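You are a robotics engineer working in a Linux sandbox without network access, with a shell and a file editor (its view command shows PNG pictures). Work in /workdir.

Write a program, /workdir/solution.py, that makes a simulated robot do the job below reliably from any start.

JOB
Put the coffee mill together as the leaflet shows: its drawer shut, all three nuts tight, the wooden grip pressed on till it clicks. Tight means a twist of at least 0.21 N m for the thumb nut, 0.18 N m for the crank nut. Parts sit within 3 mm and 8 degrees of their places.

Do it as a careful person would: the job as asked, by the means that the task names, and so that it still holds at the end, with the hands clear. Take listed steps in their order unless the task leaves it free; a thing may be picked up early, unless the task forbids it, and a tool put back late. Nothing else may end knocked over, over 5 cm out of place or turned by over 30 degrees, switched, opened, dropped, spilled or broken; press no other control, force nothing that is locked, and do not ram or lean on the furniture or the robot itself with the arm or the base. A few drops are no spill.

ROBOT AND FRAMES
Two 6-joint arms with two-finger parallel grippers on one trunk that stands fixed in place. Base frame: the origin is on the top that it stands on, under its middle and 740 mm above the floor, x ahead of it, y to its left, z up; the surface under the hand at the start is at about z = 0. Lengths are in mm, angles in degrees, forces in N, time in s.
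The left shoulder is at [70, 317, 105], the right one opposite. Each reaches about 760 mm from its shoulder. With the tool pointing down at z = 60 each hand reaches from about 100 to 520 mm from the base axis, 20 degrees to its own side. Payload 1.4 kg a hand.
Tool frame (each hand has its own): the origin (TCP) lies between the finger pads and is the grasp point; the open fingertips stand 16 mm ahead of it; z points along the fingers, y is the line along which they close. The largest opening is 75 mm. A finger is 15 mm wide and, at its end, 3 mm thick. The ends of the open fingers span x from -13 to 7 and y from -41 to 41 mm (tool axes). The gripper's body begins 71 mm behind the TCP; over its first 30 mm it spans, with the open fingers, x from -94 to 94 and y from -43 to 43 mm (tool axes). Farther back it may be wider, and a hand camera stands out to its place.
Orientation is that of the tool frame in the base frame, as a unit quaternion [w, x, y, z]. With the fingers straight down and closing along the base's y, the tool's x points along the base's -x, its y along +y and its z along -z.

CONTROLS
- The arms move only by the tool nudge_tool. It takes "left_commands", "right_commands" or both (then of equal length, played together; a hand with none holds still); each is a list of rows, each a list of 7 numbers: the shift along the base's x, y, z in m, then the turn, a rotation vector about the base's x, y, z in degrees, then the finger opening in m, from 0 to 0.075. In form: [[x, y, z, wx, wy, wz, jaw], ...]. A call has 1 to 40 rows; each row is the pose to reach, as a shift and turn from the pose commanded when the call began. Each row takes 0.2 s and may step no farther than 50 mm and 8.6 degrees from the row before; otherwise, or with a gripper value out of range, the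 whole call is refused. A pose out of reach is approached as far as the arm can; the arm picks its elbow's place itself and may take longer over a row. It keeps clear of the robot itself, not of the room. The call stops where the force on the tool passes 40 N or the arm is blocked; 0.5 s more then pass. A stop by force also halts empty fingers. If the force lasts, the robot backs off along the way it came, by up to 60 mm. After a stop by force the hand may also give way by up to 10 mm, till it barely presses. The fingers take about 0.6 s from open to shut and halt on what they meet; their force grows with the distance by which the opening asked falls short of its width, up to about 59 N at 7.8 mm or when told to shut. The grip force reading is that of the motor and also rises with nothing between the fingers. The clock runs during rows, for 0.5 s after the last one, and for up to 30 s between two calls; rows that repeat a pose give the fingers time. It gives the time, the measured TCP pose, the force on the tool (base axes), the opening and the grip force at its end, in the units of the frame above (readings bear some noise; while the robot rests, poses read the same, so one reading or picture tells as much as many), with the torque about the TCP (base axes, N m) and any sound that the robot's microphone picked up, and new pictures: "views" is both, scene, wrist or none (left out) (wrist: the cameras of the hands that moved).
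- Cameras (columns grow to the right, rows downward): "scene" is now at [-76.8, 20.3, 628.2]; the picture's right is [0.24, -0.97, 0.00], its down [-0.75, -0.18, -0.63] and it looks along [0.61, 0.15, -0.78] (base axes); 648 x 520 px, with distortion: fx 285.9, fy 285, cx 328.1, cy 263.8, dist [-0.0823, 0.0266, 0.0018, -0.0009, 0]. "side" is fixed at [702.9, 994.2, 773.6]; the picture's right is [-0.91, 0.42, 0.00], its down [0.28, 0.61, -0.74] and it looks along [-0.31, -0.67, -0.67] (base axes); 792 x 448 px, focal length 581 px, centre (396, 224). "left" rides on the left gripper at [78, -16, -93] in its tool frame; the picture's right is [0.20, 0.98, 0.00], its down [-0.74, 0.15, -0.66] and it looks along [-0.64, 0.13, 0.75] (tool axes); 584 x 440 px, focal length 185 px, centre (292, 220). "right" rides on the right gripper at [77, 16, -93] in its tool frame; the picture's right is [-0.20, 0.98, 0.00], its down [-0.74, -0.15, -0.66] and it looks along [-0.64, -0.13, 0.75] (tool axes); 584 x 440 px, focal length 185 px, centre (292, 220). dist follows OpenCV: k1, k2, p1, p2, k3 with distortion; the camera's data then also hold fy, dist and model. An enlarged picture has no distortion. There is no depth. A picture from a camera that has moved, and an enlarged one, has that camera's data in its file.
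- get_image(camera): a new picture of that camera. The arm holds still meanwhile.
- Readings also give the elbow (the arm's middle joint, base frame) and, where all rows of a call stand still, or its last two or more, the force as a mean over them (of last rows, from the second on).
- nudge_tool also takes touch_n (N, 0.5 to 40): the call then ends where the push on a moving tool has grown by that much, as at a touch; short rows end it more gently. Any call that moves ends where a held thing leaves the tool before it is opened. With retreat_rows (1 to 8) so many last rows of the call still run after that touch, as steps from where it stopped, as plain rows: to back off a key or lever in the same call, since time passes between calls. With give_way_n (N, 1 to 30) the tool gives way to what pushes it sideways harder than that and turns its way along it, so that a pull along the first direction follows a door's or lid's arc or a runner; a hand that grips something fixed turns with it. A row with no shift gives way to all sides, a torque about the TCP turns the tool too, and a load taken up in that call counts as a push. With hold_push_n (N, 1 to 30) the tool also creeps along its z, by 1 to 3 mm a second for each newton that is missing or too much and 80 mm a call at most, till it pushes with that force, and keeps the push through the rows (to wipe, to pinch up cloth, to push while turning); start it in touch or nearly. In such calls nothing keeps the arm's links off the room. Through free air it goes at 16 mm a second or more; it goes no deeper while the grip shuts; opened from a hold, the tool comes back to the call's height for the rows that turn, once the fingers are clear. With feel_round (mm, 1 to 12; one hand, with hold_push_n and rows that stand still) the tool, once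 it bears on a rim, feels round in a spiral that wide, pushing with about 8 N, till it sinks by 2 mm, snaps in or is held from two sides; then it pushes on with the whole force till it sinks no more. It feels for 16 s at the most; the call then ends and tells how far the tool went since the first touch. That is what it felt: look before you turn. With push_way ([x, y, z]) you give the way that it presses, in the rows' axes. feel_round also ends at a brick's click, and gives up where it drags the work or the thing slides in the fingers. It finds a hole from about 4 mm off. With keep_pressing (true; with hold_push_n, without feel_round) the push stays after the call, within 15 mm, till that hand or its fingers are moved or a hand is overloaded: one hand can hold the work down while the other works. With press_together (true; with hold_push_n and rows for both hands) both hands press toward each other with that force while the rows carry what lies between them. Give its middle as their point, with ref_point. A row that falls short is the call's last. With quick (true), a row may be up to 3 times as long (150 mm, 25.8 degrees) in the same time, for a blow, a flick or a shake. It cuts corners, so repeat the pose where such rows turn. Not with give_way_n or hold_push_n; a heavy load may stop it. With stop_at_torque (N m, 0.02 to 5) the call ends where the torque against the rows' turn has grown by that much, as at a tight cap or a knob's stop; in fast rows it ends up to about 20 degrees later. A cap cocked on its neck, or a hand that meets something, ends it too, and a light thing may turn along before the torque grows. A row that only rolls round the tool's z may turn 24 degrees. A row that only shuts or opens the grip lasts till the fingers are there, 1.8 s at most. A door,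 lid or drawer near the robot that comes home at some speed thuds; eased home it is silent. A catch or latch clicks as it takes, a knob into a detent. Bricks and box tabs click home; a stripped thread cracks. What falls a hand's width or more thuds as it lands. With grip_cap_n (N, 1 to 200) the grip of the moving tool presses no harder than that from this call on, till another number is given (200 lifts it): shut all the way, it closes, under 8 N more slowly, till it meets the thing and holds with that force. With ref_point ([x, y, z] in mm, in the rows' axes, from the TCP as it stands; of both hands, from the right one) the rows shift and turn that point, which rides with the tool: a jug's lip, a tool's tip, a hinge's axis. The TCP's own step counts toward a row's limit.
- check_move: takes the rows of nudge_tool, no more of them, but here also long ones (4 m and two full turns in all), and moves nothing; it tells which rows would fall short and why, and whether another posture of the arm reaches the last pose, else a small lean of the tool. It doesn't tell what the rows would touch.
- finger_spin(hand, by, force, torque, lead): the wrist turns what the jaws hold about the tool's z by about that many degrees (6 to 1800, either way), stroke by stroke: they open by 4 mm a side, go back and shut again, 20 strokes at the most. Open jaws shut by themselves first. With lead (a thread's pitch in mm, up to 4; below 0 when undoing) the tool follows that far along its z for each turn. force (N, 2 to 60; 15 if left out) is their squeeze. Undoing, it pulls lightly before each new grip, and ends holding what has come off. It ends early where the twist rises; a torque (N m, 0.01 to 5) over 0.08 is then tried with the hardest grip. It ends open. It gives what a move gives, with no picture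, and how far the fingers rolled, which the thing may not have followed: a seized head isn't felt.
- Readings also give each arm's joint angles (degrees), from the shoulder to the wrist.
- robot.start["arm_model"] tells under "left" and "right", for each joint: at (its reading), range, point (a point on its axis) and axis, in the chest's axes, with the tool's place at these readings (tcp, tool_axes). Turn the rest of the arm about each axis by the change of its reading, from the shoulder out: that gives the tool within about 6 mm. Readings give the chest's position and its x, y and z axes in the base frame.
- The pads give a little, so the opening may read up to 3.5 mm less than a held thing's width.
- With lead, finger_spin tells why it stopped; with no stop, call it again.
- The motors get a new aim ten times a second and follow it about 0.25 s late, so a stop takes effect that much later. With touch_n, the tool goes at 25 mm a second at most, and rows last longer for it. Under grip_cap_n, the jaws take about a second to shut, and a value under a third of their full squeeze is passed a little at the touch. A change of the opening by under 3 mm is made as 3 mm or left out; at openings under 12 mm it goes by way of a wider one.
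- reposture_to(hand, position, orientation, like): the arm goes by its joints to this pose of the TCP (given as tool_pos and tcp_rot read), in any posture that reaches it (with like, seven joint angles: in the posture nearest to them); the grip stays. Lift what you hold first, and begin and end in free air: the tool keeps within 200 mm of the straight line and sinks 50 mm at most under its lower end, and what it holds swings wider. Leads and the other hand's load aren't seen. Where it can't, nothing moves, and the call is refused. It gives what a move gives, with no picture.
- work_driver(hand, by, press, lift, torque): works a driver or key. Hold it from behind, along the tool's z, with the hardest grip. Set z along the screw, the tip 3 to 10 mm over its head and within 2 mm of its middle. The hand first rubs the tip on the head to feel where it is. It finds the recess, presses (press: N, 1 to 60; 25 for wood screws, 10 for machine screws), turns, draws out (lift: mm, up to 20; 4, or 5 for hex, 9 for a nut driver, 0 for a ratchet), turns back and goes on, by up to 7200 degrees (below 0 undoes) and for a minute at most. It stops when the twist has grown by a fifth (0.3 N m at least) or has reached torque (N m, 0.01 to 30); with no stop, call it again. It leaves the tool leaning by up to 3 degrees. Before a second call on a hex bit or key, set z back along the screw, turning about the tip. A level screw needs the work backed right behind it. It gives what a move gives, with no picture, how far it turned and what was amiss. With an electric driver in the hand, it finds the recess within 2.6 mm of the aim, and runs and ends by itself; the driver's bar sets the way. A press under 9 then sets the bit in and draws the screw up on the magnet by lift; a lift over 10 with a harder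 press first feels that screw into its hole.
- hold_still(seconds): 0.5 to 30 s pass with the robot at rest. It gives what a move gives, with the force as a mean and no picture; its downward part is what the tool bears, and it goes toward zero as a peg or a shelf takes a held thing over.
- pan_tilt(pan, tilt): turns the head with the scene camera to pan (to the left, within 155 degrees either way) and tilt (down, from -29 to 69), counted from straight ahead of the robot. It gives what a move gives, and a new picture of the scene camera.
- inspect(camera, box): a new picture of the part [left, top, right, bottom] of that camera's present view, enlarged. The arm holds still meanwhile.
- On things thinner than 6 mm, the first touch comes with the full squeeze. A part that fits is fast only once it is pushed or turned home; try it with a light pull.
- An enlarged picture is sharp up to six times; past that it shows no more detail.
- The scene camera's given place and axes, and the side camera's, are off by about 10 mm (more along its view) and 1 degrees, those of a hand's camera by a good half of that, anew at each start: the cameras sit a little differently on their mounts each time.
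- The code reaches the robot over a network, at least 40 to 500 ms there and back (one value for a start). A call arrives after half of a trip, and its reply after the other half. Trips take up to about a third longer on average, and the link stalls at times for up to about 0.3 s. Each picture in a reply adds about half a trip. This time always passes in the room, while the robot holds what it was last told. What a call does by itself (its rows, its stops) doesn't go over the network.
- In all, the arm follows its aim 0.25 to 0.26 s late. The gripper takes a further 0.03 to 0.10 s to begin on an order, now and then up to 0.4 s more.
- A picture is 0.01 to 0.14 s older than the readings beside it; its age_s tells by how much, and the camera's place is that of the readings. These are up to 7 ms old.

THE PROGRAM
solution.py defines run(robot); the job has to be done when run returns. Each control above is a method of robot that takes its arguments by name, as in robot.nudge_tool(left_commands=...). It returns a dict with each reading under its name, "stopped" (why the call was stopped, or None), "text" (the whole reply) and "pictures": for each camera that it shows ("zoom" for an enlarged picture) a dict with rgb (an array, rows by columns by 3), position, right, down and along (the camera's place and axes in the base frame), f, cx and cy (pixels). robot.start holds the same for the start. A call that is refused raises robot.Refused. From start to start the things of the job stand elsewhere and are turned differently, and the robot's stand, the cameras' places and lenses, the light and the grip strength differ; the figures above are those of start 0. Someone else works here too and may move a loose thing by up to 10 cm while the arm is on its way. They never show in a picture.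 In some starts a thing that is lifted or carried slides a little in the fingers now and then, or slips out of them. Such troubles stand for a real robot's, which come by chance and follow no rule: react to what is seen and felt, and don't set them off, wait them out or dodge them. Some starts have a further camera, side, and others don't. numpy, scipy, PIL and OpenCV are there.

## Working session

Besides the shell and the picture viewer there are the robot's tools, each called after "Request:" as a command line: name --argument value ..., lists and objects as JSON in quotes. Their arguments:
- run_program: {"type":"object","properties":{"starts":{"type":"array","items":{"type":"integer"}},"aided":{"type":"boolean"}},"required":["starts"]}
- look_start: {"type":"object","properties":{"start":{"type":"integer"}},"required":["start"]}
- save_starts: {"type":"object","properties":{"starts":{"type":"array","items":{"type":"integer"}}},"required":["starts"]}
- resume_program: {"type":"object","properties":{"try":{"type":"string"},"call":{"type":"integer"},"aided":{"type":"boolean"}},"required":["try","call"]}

Start 0 reads:
clock: 0.0
left_tool_pos: [158.3, 539.8, 132.1]
left_tcp_rot: [-0.003, -0.002, 1.0, 0.004]
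left_force: [0.6, 1.4, -0.3]
left_torque: [0.0, 0.02, 0.01]
left_finger_gap: 75.0
left_grasp_force: 0.1
left_joint angles: [-59.0, 1.2, 0.0, 101.9, 76.6, 90.5, -58.8]
left_elbow: [73.0, 322.0, 369.2]
right_tool_pos: [389.0, -219.0, 130.9]
right_tcp_rot: [0.003, 0.003, 1.0, 0.002]
right_force: [-0.5, -0.6, 0.3]
right_torque: [0.03, -0.03, 0.01]
right_finger_gap: 75.0
right_grasp_force: 0.1
right_joint angles: [12.1, 24.5, 0.0, 73.4, 81.8, 89.9, 12.5]
right_elbow: [186.0, -273.0, 344.9]
chest position: [-0.0, -0.1, 105.1]
chest axes: [[1.0, 0.0, 0.0], [0.0, 1.0, 0.0], [0.0, 0.0, 1.0]]
head pan, tilt: [13.7, 50.9]
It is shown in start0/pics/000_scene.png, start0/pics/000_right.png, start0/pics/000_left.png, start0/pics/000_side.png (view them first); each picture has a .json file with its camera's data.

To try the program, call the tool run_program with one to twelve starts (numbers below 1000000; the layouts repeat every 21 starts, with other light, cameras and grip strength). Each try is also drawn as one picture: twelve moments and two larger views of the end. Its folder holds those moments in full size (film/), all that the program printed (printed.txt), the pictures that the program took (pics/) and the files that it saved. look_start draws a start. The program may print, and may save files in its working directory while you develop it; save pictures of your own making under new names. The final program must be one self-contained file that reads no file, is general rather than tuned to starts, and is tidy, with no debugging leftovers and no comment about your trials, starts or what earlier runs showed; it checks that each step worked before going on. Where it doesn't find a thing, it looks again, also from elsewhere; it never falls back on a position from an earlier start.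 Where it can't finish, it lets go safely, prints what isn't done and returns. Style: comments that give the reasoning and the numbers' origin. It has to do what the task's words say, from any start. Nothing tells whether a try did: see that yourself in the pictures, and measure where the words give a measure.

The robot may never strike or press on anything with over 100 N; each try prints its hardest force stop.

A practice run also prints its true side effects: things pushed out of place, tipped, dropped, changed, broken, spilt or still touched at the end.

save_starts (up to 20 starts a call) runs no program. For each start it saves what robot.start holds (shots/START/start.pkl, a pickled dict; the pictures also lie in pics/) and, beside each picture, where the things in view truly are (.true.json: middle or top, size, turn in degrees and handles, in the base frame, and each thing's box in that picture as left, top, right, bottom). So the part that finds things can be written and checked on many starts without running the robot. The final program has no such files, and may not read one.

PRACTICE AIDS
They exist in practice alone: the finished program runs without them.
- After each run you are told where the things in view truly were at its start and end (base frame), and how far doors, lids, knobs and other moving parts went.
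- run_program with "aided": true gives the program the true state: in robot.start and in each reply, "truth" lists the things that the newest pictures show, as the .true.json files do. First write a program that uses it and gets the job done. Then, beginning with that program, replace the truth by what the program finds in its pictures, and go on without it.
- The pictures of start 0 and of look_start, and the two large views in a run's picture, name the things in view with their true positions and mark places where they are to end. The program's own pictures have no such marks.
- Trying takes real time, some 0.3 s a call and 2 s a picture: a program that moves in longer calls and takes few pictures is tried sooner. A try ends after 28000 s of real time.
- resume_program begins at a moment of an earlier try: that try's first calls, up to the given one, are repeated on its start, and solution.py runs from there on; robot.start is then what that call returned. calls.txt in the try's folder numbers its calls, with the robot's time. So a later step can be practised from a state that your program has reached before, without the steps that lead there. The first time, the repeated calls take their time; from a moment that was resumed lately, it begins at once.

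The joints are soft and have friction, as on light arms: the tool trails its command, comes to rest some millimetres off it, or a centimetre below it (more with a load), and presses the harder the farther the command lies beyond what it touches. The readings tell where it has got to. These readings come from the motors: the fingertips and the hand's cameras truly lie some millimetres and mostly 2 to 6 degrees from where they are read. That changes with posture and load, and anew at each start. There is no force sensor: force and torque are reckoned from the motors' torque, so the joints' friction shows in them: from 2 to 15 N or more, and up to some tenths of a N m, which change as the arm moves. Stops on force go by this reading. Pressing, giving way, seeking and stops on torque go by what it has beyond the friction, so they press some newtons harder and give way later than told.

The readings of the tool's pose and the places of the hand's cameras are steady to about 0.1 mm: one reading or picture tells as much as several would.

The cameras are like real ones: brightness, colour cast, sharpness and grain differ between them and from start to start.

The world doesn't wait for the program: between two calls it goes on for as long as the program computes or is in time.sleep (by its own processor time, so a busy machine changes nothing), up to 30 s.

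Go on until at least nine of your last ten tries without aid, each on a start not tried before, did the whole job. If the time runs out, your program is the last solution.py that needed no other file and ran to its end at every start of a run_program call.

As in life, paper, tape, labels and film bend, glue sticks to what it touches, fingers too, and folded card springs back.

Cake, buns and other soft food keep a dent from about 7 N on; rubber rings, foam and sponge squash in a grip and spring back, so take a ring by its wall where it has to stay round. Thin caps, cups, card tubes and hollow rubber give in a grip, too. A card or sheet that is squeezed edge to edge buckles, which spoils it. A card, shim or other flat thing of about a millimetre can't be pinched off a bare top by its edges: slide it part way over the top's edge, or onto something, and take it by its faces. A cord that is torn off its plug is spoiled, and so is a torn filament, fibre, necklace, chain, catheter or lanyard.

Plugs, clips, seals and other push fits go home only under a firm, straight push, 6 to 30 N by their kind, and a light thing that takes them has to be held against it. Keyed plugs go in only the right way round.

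```bash
cd /workdir; ls -laR . | head -50; nproc; free -g; python3 -c "import numpy, scipy, cv2, PIL; print(numpy.__version__, scipy.__version__, cv2.__version__, PIL.__version__)"; python3 --version
```

```text
.:
total 16
drwxr-xr-x  4 agent agent 4096 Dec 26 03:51 .
drwxr-xr-x 22 root  root  4096 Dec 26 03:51 ..
drwxr-xr-x  2 agent agent 4096 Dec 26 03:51 pics
drwxr-xr-x  3 agent agent 4096 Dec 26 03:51 start0

./pics:
total 8
drwxr-xr-x 2 agent agent 4096 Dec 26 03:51 .
drwxr-xr-x 4 agent agent 4096 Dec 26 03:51 ..

./start0:
total 12
drwxr-xr-x 3 agent agent 4096 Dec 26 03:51 .
drwxr-xr-x 4 agent agent 4096 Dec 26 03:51 ..
drwxr-xr-x 2 agent agent 4096 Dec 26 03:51 pics

./start0/pics:
total 1604
drwxr-xr-x 2 agent agent   4096 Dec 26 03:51 .
drwxr-xr-x 3 agent agent   4096 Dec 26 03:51 ..
-rw-r--r-- 1 agent agent    192 Jan  1  1970 000_left.json
-rw-r--r-- 1 agent agent 329626 Jan  1  1970 000_left.png
-rw-r--r-- 1 agent agent    195 Jan  1  1970 000_right.json
-rw-r--r-- 1 agent agent 356977 Jan  1  1970 000_right.png
-rw-r--r-- 1 agent agent    270 Jan  1  1970 000_scene.json
-rw-r--r-- 1 agent agent 448199 Jan  1  1970 000_scene.png
-rw-r--r-- 1 agent agent    195 Jan  1  1970 000_side.json
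-rw-r--r-- 1 agent agent 474224 Jan  1  1970 000_side.png
2
               total        used        free      shared  buff/cache   available
Mem:               3           0           3           0           0           3
Swap:              0           0           0
2.3.5 1.16.1 4.12.0 12.3.0
Python 3.13.15
```

View /workdir/start0/pics/000_scene.png

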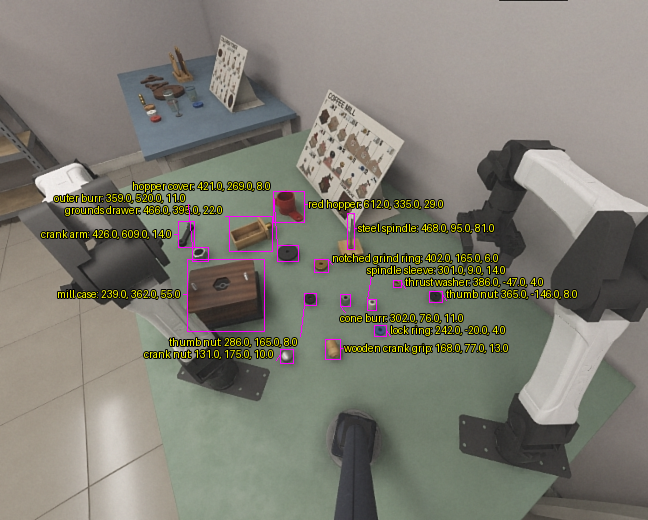

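View /workdir/start0/pics/000_right.png

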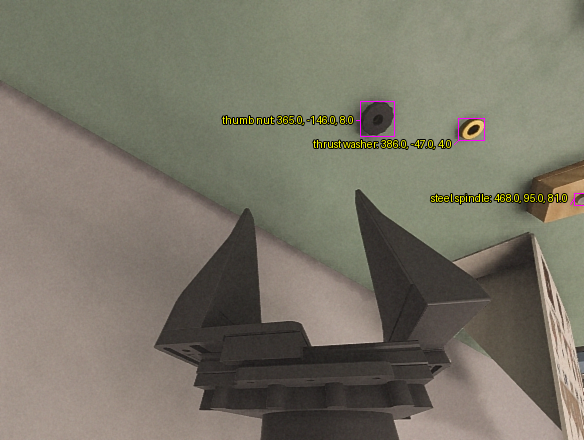

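View /workdir/start0/pics/000_left.png

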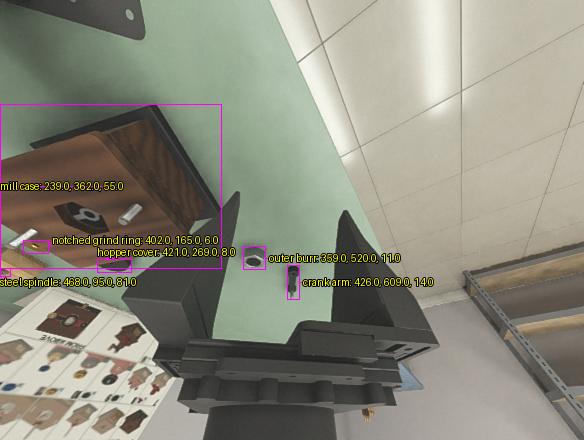

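View /workdir/start0/pics/000_side.png

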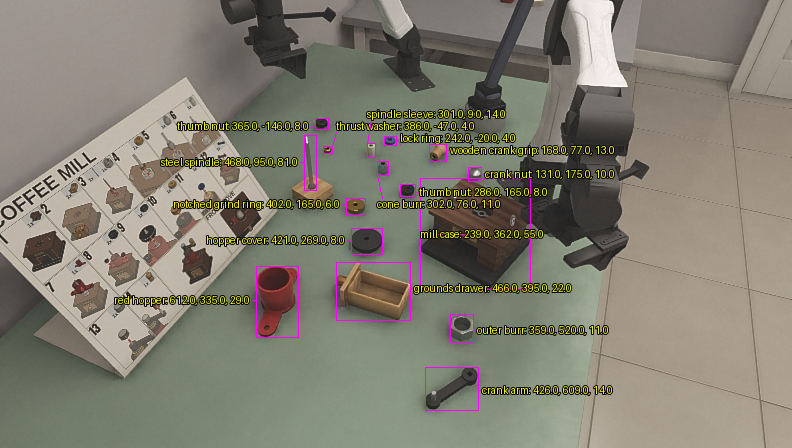

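Request:
save_starts --starts '[0,1,2,3,4,5,6,7,8,9,10,11,12,13,14,15,16,17,18,19]'

```text
shots/0: start.pkl, pics/000_scene.true.json, pics/000_right.true.json, pics/000_left.true.json, pics/000_side.true.json
shots/1: start.pkl, pics/000_scene.true.json, pics/000_right.true.json, pics/000_left.true.json, pics/000_side.true.json
shots/2: start.pkl, pics/000_scene.true.json, pics/000_right.true.json, pics/000_left.true.json, pics/000_side.true.json
shots/3: start.pkl, pics/000_scene.true.json, pics/000_right.true.json, pics/000_left.true.json, pics/000_side.true.json
shots/4: start.pkl, pics/000_scene.true.json, pics/000_right.true.json, pics/000_left.true.json, pics/000_side.true.json
shots/5: start.pkl, pics/000_scene.true.json, pics/000_right.true.json, pics/000_left.true.json, pics/000_side.true.json
shots/6: start.pkl, pics/000_scene.true.json, pics/000_right.true.json, pics/000_left.true.json, pics/000_side.true.json
shots/7: start.pkl, pics/000_scene.true.json, pics/000_right.true.json, pics/000_left.true.json, pics/000_side.true.json
shots/8: start.pkl, pics/000_scene.true.json, pics/000_right.true.json, pics/000_left.true.json, pics/000_side.true.json
shots/9: start.pkl, pics/000_scene.true.json, pics/000_right.true.json, pics/000_left.true.json, pics/000_side.true.json
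shots/10: start.pkl, pics/000_scene.true.json, pics/000_right.true.json, pics/000_left.true.json, pics/000_side.true.json
shots/11: start.pkl, pics/000_scene.true.json, pics/000_right.true.json, pics/000_left.true.json, pics/000_side.true.json
shots/12: start.pkl, pics/000_scene.true.json, pics/000_right.true.json, pics/000_left.true.json, pics/000_side.true.json
shots/13: start.pkl, pics/000_scene.true.json, pics/000_right.true.json, pics/000_left.true.json, pics/000_side.true.json
shots/14: start.pkl, pics/000_scene.true.json, pics/000_right.true.json, pics/000_left.true.json, pics/000_side.true.json
shots/15: start.pkl, pics/000_scene.true.json, pics/000_right.true.json, pics/000_left.true.json, pics/000_side.true.json
shots/16: start.pkl, pics/000_scene.true.json, pics/000_right.true.json, pics/000_left.true.json, pics/000_side.true.json
shots/17: start.pkl, pics/000_scene.true.json, pics/000_right.true.json, pics/000_left.true.json, pics/000_side.true.json
shots/18: start.pkl, pics/000_scene.true.json, pics/000_right.true.json, pics/000_left.true.json, pics/000_side.true.json
shots/19: start.pkl, pics/000_scene.true.json, pics/000_right.true.json, pics/000_left.true.json, pics/000_side.true.json
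```

```bash
cd /workdir; cat start0/pics/*.json; ls -R shots | head -40; ls pics | head
```

```text
{"position": [81.8, 523.0, 226.1], "right": [-0.2059, 0.9786, 0.0101], "down": [0.7415, 0.1493, 0.654], "along": [0.6385, 0.1422, -0.7564], "f": 185.3, "cx": 292.0, "cy": 220.0, "age_s": 0.03}{"position": [310.9, -203.0, 223.7], "right": [0.2086, 0.978, 0.004], "down": [0.7351, -0.1595, 0.6589], "along": [0.6451, -0.1345, -0.7522], "f": 185.3, "cx": 292.0, "cy": 220.0, "age_s": 0.029}{"position": [-76.8, 20.3, 628.2], "right": [0.2369, -0.9715, 0.0], "down": [-0.7545, -0.184, -0.63], "along": [0.6121, 0.1492, -0.7766], "f": 285.9, "cx": 328.1, "cy": 263.8, "fy": 285.0, "dist": [-0.0823, 0.0266, 0.0018, -0.0009, 0], "model": "radial", "age_s": 0.042}{"position": [702.9, 994.2, 773.6], "right": [-0.9065, 0.4221, 0.0], "down": [0.2838, 0.6094, -0.7403], "along": [-0.3125, -0.6711, -0.6723], "f": 580.6, "cx": 396.0, "cy": 224.0, "age_s": 0.034}shots:
0
1
10
11
12
13
14
15
16
17
18
19
2
3
4
5
6
7
8
9

shots/0:
pics
start.pkl

shots/0/pics:
000_left.json
000_left.png
000_left.true.json
000_right.json
000_right.png
000_right.true.json
000_scene.json
000_scene.png
000_scene.true.json
000_side.json
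000_side.png
000_side.true.json
```

```bash
cd /workdir; cat shots/0/pics/000_scene.true.json; echo; python3 -c "
import pickle
d=pickle.load(open('shots/0/start.pkl','rb'))
for k,v in d.items():
    if k=='pictures':
        for c,p in v.items(): print(c,{a:(b if a!='rgb' else b.shape) for a,b in p.items()})
    else: print(k,':',v)
"
```

```text
{"time_s": 0.0, "things": [{"name": "mill case", "centre": [239.0, 362.0, 55.0], "size": [156.0, 144.0, 109.0], "yaw": 117.0, "tilt": 0, "foot_top_z": [0.0, 109.0], "box": [187, 259, 264, 331]}, {"name": "grounds drawer", "centre": [466.0, 395.0, 22.0], "size": [70.0, 125.0, 44.0], "yaw": 44.0, "tilt": 0, "foot_top_z": [0.0, 44.0], "box": [229, 216, 272, 251]}, {"name": "outer burr", "centre": [359.0, 520.0, 11.0], "size": [42.0, 36.0, 21.0], "yaw": 119.0, "tilt": 0, "foot_top_z": [0.0, 21.0], "box": [192, 247, 208, 261]}, {"name": "steel spindle", "centre": [468.0, 95.0, 81.0], "size": [16.0, 16.0, 141.0], "yaw": -155.0, "tilt": 0, "foot_top_z": [10.0, 151.0], "box": [347, 213, 354, 249]}, {"name": "thrust washer", "centre": [386.0, -47.0, 4.0], "size": [19.0, 19.0, 8.0], "yaw": -94.0, "tilt": 0, "foot_top_z": [0.0, 8.0], "box": [393, 280, 401, 287]}, {"name": "cone burr", "centre": [302.0, 76.0, 11.0], "size": [24.0, 24.0, 22.0], "yaw": -43.0, "tilt": 0, "foot_top_z": [0.0, 22.0], "box": [340, 294, 350, 306]}, {"name": "spindle sleeve", "centre": [301.0, 9.0, 14.0], "size": [18.0, 18.0, 27.0], "yaw": 38.0, "tilt": 0, "foot_top_z": [0.0, 27.0], "box": [367, 299, 376, 310]}, {"name": "red hopper", "centre": [612.0, 335.0, 29.0], "size": [150.0, 58.0, 58.0], "yaw": -125.0, "tilt": 0, "foot_top_z": [0.0, 59.0], "box": [273, 191, 304, 222]}, {"name": "hopper cover", "centre": [421.0, 269.0, 8.0], "size": [58.0, 58.0, 16.0], "yaw":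 24.0, "tilt": 0, "foot_top_z": [0.0, 16.0], "box": [277, 245, 298, 261]}, {"name": "notched grind ring", "centre": [402.0, 165.0, 6.0], "size": [38.0, 38.0, 12.0], "yaw": -106.0, "tilt": 0, "foot_top_z": [0.0, 12.0], "box": [314, 259, 328, 272]}, {"name": "lock ring", "centre": [242.0, -20.0, 4.0], "size": [26.0, 26.0, 8.0], "yaw": 123.0, "tilt": 0, "foot_top_z": [0.0, 8.0], "box": [374, 325, 386, 336]}, {"name": "crank arm", "centre": [426.0, 609.0, 14.0], "size": [93.0, 24.0, 28.0], "yaw": 11.0, "tilt": 0, "foot_top_z": [0.0, 28.0], "box": [178, 221, 194, 247]}, {"name": "thumb nut", "centre": [286.0, 165.0, 8.0], "size": [30.0, 30.0, 15.0], "yaw": 51.0, "tilt": 0, "foot_top_z": [0.0, 15.0], "box": [304, 293, 316, 305]}, {"name": "thumb nut", "centre": [365.0, -146.0, 8.0], "size": [30.0, 30.0, 15.0], "yaw": -68.0, "tilt": 0, "foot_top_z": [0.0, 15.0], "box": [429, 291, 442, 302]}, {"name": "crank nut", "centre": [131.0, 175.0, 10.0], "size": [28.0, 28.0, 20.0], "yaw": -128.0, "tilt": 0, "foot_top_z": [0.0, 20.0], "box": [280, 349, 293, 363]}, {"name": "wooden crank grip", "centre": [168.0, 77.0, 13.0], "size": [28.0, 28.0, 38.0], "yaw": 32.0, "tilt": 86, "foot_top_z": [-2.0, 29.0], "box": [325, 339, 340, 359]}]}
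stopped : None
text : clock: 0.0
left_tool_pos: [158.3, 539.8, 132.1]
left_tcp_rot: [-0.003, -0.002, 1.0, 0.004]
left_force: [0.6, 1.4, -0.3]
left_torque: [0.0, 0.02, 0.01]
left_finger_gap: 75.0
left_grasp_force: 0.1
left_joint angles: [-59.0, 1.2, 0.0, 101.9, 76.6, 90.5, -58.8]
left_elbow: [73.0, 322.0, 369.2]
right_tool_pos: [389.0, -219.0, 130.9]
right_tcp_rot: [0.003, 0.003, 1.0, 0.002]
right_force: [-0.5, -0.6, 0.3]
right_torque: [0.03, -0.03, 0.01]
right_finger_gap: 75.0
right_grasp_force: 0.1
right_joint angles: [12.1, 24.5, 0.0, 73.4, 81.8, 89.9, 12.5]
right_elbow: [186.0, -273.0, 344.9]
chest position: [-0.0, -0.1, 105.1]
chest axes: [[1.0, 0.0, 0.0], [0.0, 1.0, 0.0], [0.0, 0.0, 1.0]]
head pan, tilt: [13.7, 50.9]
clock : 0.0
left_tool_pos : [158.3, 539.8, 132.1]
left_tcp_rot : [-0.003, -0.002, 1.0, 0.004]
left_force : [0.6, 1.4, -0.3]
left_torque : [0.0, 0.02, 0.01]
left_finger_gap : 75.0
left_grasp_force : 0.1
left_joint angles : [-59.0, 1.2, 0.0, 101.9, 76.6, 90.5, -58.8]
left_elbow : [73.0, 322.0, 369.2]
right_tool_pos : [389.0, -219.0, 130.9]
right_tcp_rot : [0.003, 0.003, 1.0, 0.002]
right_force : [-0.5, -0.6, 0.3]
right_torque : [0.03, -0.03, 0.01]
right_finger_gap : 75.0
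right_grasp_force : 0.1
right_joint angles : [12.1, 24.5, 0.0, 73.4, 81.8, 89.9, 12.5]
right_elbow : [186.0, -273.0, 344.9]
chest position : [-0.0, -0.1, 105.1]
chest axes : [[1.0, 0.0, 0.0], [0.0, 1.0, 0.0], [0.0, 0.0, 1.0]]
head pan, tilt : [13.7, 50.9]
scene {'position': array([-76.8,  20.3, 628.2]), 'right': array([ 0.2369, -0.9715,  0.    ]), 'down': array([-0.7545, -0.184 , -0.63  ]), 'along': array([ 0.6121,  0.1492, -0.7766]), 'f': 285.9, 'cx': 328.1, 'cy': 263.8, 'fy': 285.0, 'dist': array([-0.0823,  0.0266,  0.0018, -0.0009,  0.    ]), 'model': 'radial', 'age_s': 0.042, 'rgb': (520, 648, 3)}
right {'position': array([ 310.9, -203. ,  223.7]), 'right': array([0.2086, 0.978 , 0.004 ]), 'down': array([ 0.7351, -0.1595,  0.6589]), 'along': array([ 0.6451, -0.1345, -0.7522]), 'f': 185.3, 'cx': 292.0, 'cy': 220.0, 'age_s': 0.029, 'rgb': (440, 584, 3)}
left {'position': array([ 81.8, 523. , 226.1]), 'right': array([-0.2059,  0.9786,  0.0101]), 'down': array([0.7415, 0.1493, 0.654 ]), 'along': array([ 0.6385,  0.1422, -0.7564]), 'f': 185.3, 'cx': 292.0, 'cy': 220.0, 'age_s': 0.03, 'rgb': (440, 584, 3)}
side {'position': array([702.9, 994.2, 773.6]), 'right': array([-0.9065,  0.4221,  0.    ]), 'down': array([ 0.2838,  0.6094, -0.7403]), 'along': array([-0.3125, -0.6711, -0.6723]), 'f': 580.6, 'cx': 396.0, 'cy': 224.0, 'age_s': 0.034, 'rgb': (448, 792, 3)}
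arm_model : {'left': {'at': [-59.0, 1.18, 0.0, 101.89, 76.6, 90.51, -58.84], 'range': [[-148.0, 173.0], [-88.0, 118.0], [0.0, 0.0], [2.0, 175.0], [-88.0, 88.0], [2.0, 178.0], [-118.0, 118.0]], 'point': [[60.0, 300.0, -40.9], [70.3, 317.1, 0.0], [70.3, 317.1, 0.0], [73.1, 321.8, 264.0], [203.0, 538.0, 267.0], [223.5, 572.2, 193.3], [203.0, 538.7, 157.7]], 'axis': [[0.0, 0.0, -1.0], [-0.8572, 0.515, 0.0], [0.0, 0.0, 0.0], [-0.8572, 0.515, 0.0], [-0.8572, 0.515, 0.0], [0.515, 0.8572, 0.0058], [0.0046, -0.0095, 0.9999]], 'slides': [False, False, False, False, False, False, False], 'tcp': [158.4, 539.8, 27.0], 'tool_axes': [[-1.0, -0.0029, 0.0046], [-0.0029, 1.0, 0.0095], [-0.0046, 0.0095, -0.9999]]}, 'right': {'at': [12.11, 24.47, 0.0, 73.37, 81.84, 89.85, 12.45], 'range': [[-148.0, 173.0], [-88.0, 118.0], [0.0, 0.0], [2.0, 175.0], [-88.0, 88.0], [2.0, 178.0], [-118.0, 118.0]], 'point': [[60.0, -300.0, -40.9], [79.5, -295.8, 0.0], [79.5, -295.8, 0.0], [186.5, -272.8, 240.3], [431.8, -220.2, 266.3], [470.8, -211.9, 192.5], [432.4, -220.0, 157.0]], 'axis': [[0.0, 0.0, 1.0], [-0.2098, 0.9778, 0.0], [0.0, 0.0, 0.0], [-0.2098, 0.9778, 0.0], [-0.2098, 0.9778, 0.0], [-0.9777, -0.2098, -0.0054], [0.0047, 0.0037, -1.0]], 'slides': [False, False, False, False, False, False, False], 'tcp': [389.0, -219.3, 25.8], 'tool_axes': [[-1.0, 0.006, -0.0047], [0.006, 1.0, 0.0037], [0.0047, 0.0037, -1.0]]}}
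```

```bash
cd /workdir; mkdir -p tmp; python3 -c "
from PIL import Image
for k in range(0,20,6):
    W=Image.new('RGB',(648*3,520*2))
    for i in range(6):
        if k+i<20:
            W.paste(Image.open(f'shots/{k+i}/pics/000_scene.png'),((i%3)*648,(i//3)*520))
    W.save(f'tmp/m{k}.png')
"
```

```text
(no output)
```

View /workdir/tmp/m0.png

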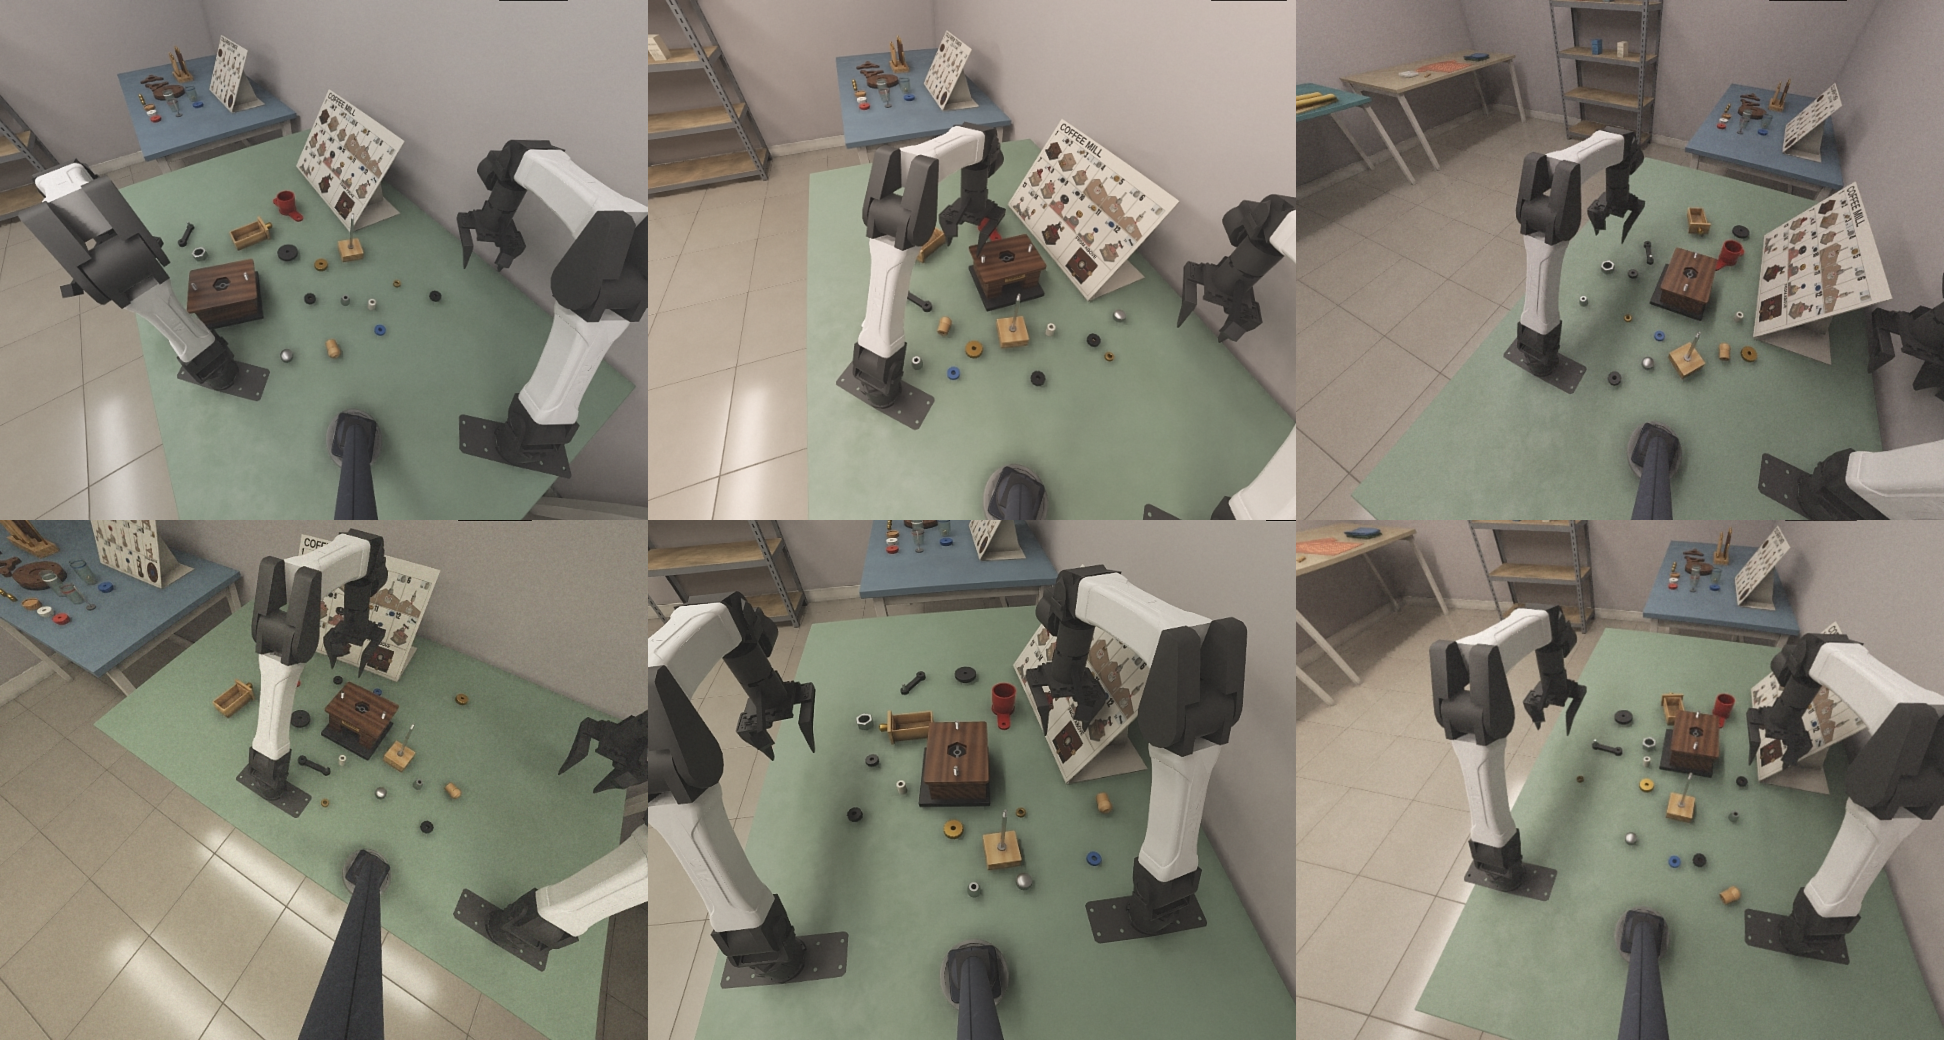

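View /workdir/tmp/m6.png

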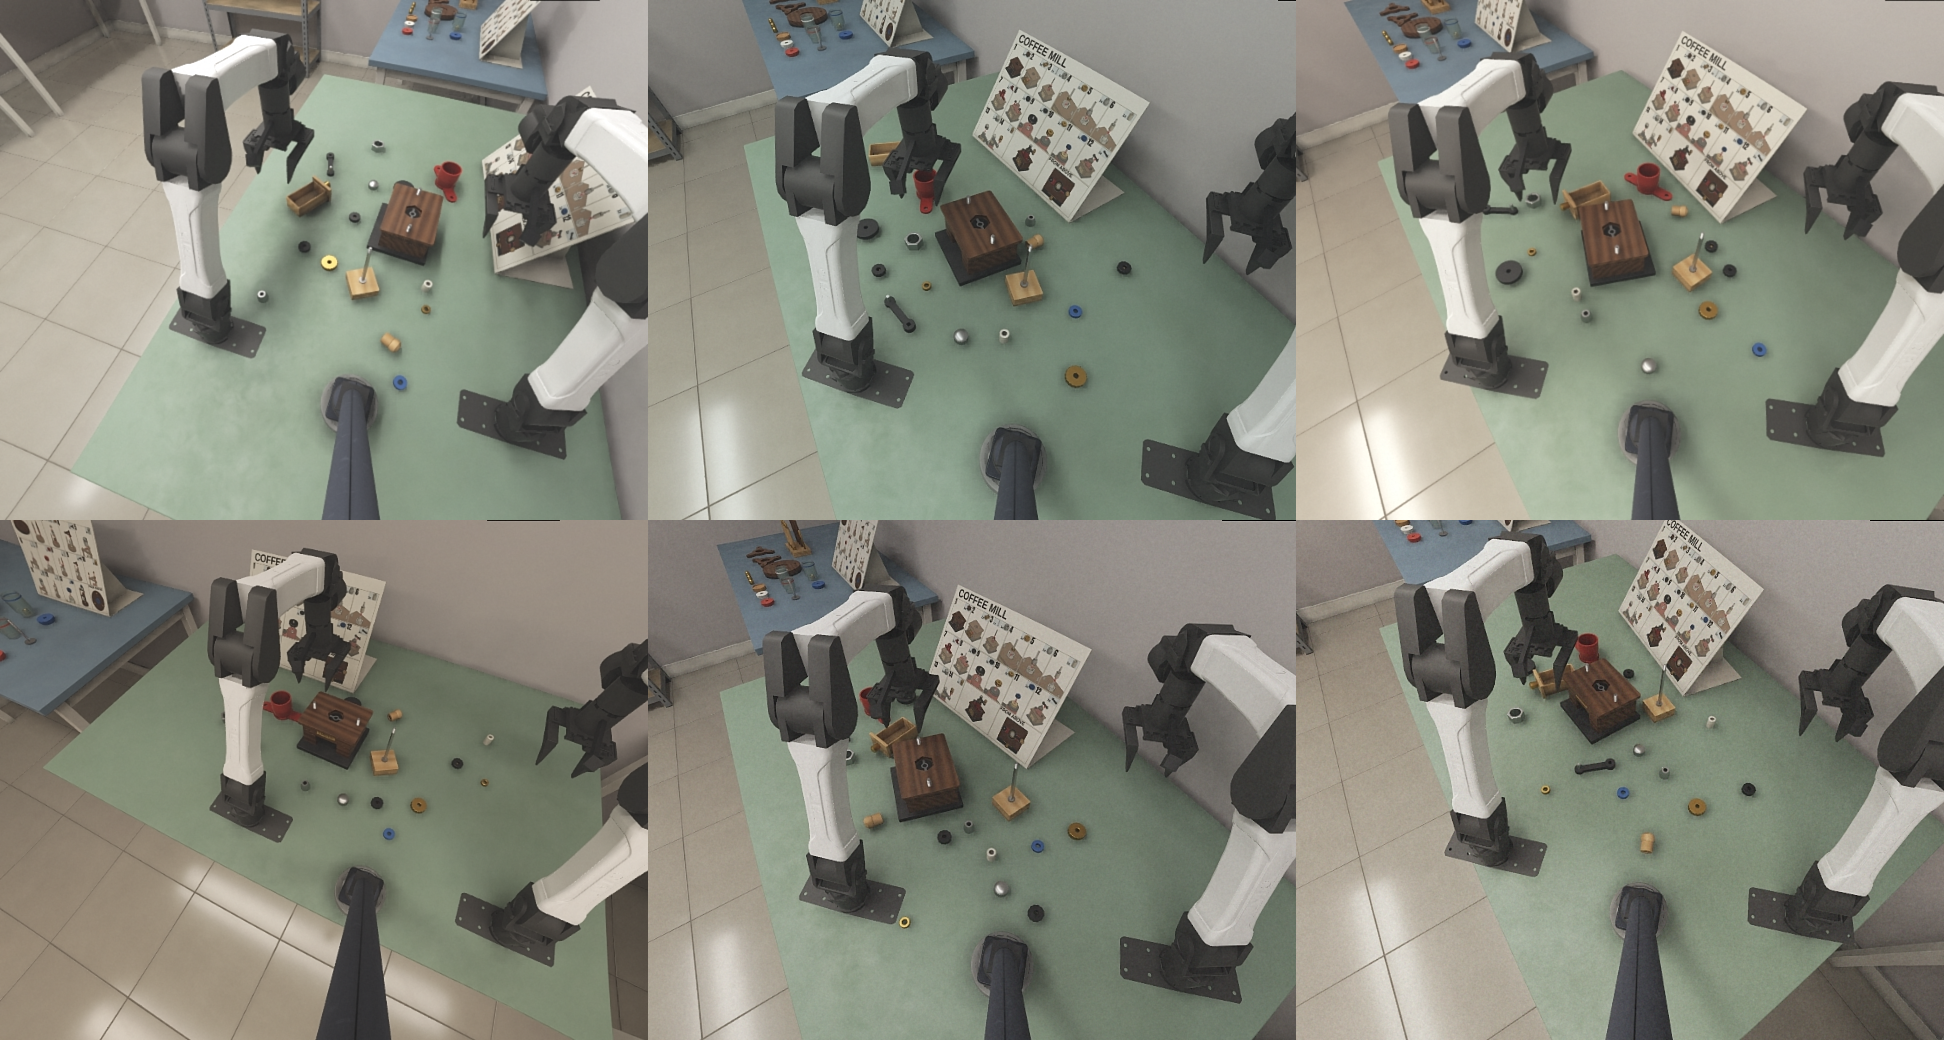

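```bash
cd /workdir; cat > solution.py <<'EOF'
import time
def run(robot):
    r=robot.inspect(camera="scene", box=[320,25,505,225])
    print(r["text"]); print({k:(v if k!='rgb' else v.shape) for k,v in r["pictures"]["zoom"].items()})
    for b in ([340,25,448,125],[400,55,508,155],[320,90,428,190],[380,120,488,220]):
        r=robot.inspect(camera="scene", box=b)
        print({k:(v if k!='rgb' else v.shape) for k,v in r["pictures"]["zoom"].items()})
    r=robot.inspect(camera="scene", box=[280,185,408,310])
    r=robot.inspect(camera="scene", box=[200,210,308,340])
    r=robot.inspect(camera="scene", box=[300,290,450,395])
EOF
```

```text
(no output)
```

Request:
run_program --starts '[7]' --aided true

```text
start 7: the program ran to its end; ended at 2 s after 8 calls; force stops 0; side effects: none; picture: runs/002_start7/film.png
truly, at the start (base frame, mm): mill case middle [395.0, 175.0, 55.0], turned -140.0 degrees; grounds drawer middle [643.0, 490.0, 22.0], turned 24.0 degrees; outer burr middle [370.0, 315.0, 11.0], turned -133.0 degrees; steel spindle middle [317.0, 53.0, 81.0], turned -150.0 degrees; thrust washer middle [271.0, 246.0, 4.0], turned -33.0 degrees; cone burr middle [506.0, 77.0, 11.0], turned -84.0 degrees; spindle sleeve middle [202.0, 64.0, 14.0], turned -77.0 degrees; red hopper middle [537.0, 348.0, 29.0], turned -162.0 degrees; hopper cover middle [375.0, 437.0, 8.0], turned -72.0 degrees; notched grind ring middle [165.0, -76.0, 6.0], turned -120.0 degrees; lock ring middle [297.0, -57.0, 4.0], turned -68.0 degrees; crank arm middle [194.0, 274.0, 14.0], turned 57.0 degrees; thumb nut middle [429.0, -144.0, 8.0], turned 15.0 degrees; thumb nut middle [276.0, 357.0, 8.0], turned 168.0 degrees; crank nut middle [181.0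, 142.0, 10.0], turned -148.0 degrees; wooden crank grip middle [442.0, 54.0, 13.0], turned 138.0 degrees
truly, at the end (base frame, mm): mill case middle [395.0, 175.0, 55.0], turned -140.0 degrees; grounds drawer middle [643.0, 490.0, 22.0], turned 24.0 degrees; outer burr middle [370.0, 315.0, 11.0], turned -133.0 degrees; steel spindle middle [317.0, 53.0, 81.0], turned -150.0 degrees; thrust washer middle [271.0, 246.0, 4.0], turned -33.0 degrees; cone burr middle [506.0, 77.0, 11.0], turned -84.0 degrees; spindle sleeve middle [202.0, 64.0, 14.0], turned -77.0 degrees; red hopper middle [537.0, 348.0, 29.0], turned -162.0 degrees; hopper cover middle [375.0, 437.0, 8.0], turned -72.0 degrees; notched grind ring middle [165.0, -76.0, 6.0], turned -120.0 degrees; lock ring middle [297.0, -57.0, 4.0], turned -68.0 degrees; crank arm middle [194.0, 274.0, 14.0], turned 57.0 degrees; thumb nut middle [429.0, -144.0, 8.0], turned 15.0 degrees; thumb nut middle [276.0, 357.0, 8.0], turned 168.0 degrees; crank nut middle [181.0, 142.0, 10.0], turned -148.0 degrees; wooden crank grip middle [442.0, 54.0, 13.0], turned 138.0 degrees
2.44 times; it has an f, cx and cy of its own
{'position': array([-80.3,  23.1, 621.2]), 'right': array([ 0.2787, -0.9604,  0.    ]), 'down': array([-0.7805, -0.2265, -0.5827]), 'along': array([ 0.5596,  0.1624, -0.8127]), 'f': 896.0, 'cx': 107.0, 'cy': 614.5, 'age_s': 0.019, 'rgb': (520, 648, 3)}
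{'position': array([-80.3,  23.1, 621.2]), 'right': array([ 0.2787, -0.9604,  0.    ]), 'down': array([-0.7805, -0.2265, -0.5827]), 'along': array([ 0.5596,  0.1624, -0.8127]), 'f': 1750.9, 'cx': -3.2, 'cy': 1191.5, 'age_s': 0.021, 'rgb': (520, 648, 3)}
{'position': array([-80.3,  23.1, 621.2]), 'right': array([ 0.2787, -0.9604,  0.    ]), 'down': array([-0.7805, -0.2265, -0.5827]), 'along': array([ 0.5596,  0.1624, -0.8127]), 'f': 1755.1, 'cx': -299.1, 'cy': 1046.8, 'age_s': 0.024, 'rgb': (520, 648, 3)}
{'position': array([-80.3,  23.1, 621.2]), 'right': array([ 0.2787, -0.9604,  0.    ]), 'down': array([-0.7805, -0.2265, -0.5827]), 'along': array([ 0.5596,  0.1624, -0.8127]), 'f': 1824.3, 'cx': 89.7, 'cy': 888.1, 'age_s': 0.049, 'rgb': (520, 648, 3)}
{'position': array([-80.3,  23.1, 621.2]), 'right': array([ 0.2787, -0.9604,  0.    ]), 'down': array([-0.7805, -0.2265, -0.5827]), 'along': array([ 0.5596,  0.1624, -0.8127]), 'f': 1827.3, 'cx': -214.5, 'cy': 738.6, 'age_s': 0.041, 'rgb': (520, 648, 3)}
```

```bash
cd /workdir; ls -R runs/002_start7; cat runs/002_start7/calls.txt; head -c 1500 runs/002_start7/printed.txt
```

```text
runs/002_start7:
calls.txt
film
film.png
pics
printed.txt
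solution.py

runs/002_start7/film:
00_0s.png
01_0s.png
02_0s.png
03_0s.png
04_0s.png
05_0s.png
06_2s.png
07_2s.png
08_2s.png
09_2s.png
10_2s.png
11_2s.png

runs/002_start7/pics:
000_left.json
000_left.png
000_right.json
000_right.png
000_scene.json
000_scene.png
000_side.json
000_side.png
001_zoom.json
001_zoom.png
002_zoom.json
002_zoom.png
003_zoom.json
003_zoom.png
004_zoom.json
004_zoom.png
005_zoom.json
005_zoom.png
006_zoom.json
006_zoom.png
007_zoom.json
007_zoom.png
008_zoom.json
008_zoom.png
1 0.1 s inspect
2 0.4 s inspect
3 0.7 s inspect
4 0.9 s inspect
5 1.2 s inspect
6 1.5 s inspect
7 1.7 s inspect
8 2.0 s inspect
2.44 times; it has an f, cx and cy of its own
{'position': array([-80.3,  23.1, 621.2]), 'right': array([ 0.2787, -0.9604,  0.    ]), 'down': array([-0.7805, -0.2265, -0.5827]), 'along': array([ 0.5596,  0.1624, -0.8127]), 'f': 896.0, 'cx': 107.0, 'cy': 614.5, 'age_s': 0.019, 'rgb': (520, 648, 3)}
{'position': array([-80.3,  23.1, 621.2]), 'right': array([ 0.2787, -0.9604,  0.    ]), 'down': array([-0.7805, -0.2265, -0.5827]), 'along': array([ 0.5596,  0.1624, -0.8127]), 'f': 1750.9, 'cx': -3.2, 'cy': 1191.5, 'age_s': 0.021, 'rgb': (520, 648, 3)}
{'position': array([-80.3,  23.1, 621.2]), 'right': array([ 0.2787, -0.9604,  0.    ]), 'down': array([-0.7805, -0.2265, -0.5827]), 'along': array([ 0.5596,  0.1624, -0.8127]), 'f': 1755.1, 'cx': -299.1, 'cy': 1046.8, 'age_s': 0.024, 'rgb': (520, 648, 3)}
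{'position': array([-80.3,  23.1, 621.2]), 'right': array([ 0.2787, -0.9604,  0.    ]), 'down': array([-0.7805, -0.2265, -0.5827]), 'along': array([ 0.5596,  0.1624, -0.8127]), 'f': 1824.3, 'cx': 89.7, 'cy': 888.1, 'age_s': 0.049, 'rgb': (520, 648, 3)}
{'position': array([-80.3,  23.1, 621.2]), 'right': array([ 0.2787, -0.9604,  0.    ]), 'down': array([-0.7805, -0.2265, -0.5827]), 'along': array([ 0.5596,  0.1624, -0.8127]), 'f': 1827.3, 'cx': -214.5, 'cy': 738.6, 'age_s': 0.041, 'rgb': (520, 648, 3)}
```

```bash
cd /workdir; cat > mont.py <<'EOF'
import sys
from PIL import Image, ImageDraw
def mont(files,out,cols=2,scale=1.0,label=True):
    ims=[Image.open(f).convert('RGB') for f in files]
    if scale!=1: ims=[i.resize((int(i.width*scale),int(i.height*scale)),Image.LANCZOS) for i in ims]
    w=max(i.width for i in ims);h=max(i.height for i in ims)
    rows=(len(ims)+cols-1)//cols
    W=Image.new('RGB',(w*cols,h*rows))
    d=ImageDraw.Draw(W)
    for k,i in enumerate(ims):
        W.paste(i,((k%cols)*w,(k//cols)*h))
        if label: d.text(((k%cols)*w+3,(k//cols)*h+3),files[k].split('/')[-1],fill=(255,255,0))
    W.save(out)
if __name__=='__main__':
    mont(sys.argv[4:],sys.argv[1],int(sys.argv[2]),float(sys.argv[3]))
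EOF
python3 mont.py tmp/a.png 2 1.4 runs/002_start7/pics/00[2-5]_zoom.png; python3 mont.py tmp/b.png 2 1.2 runs/002_start7/pics/00[1678]_zoom.png
```

```text
(no output)
```

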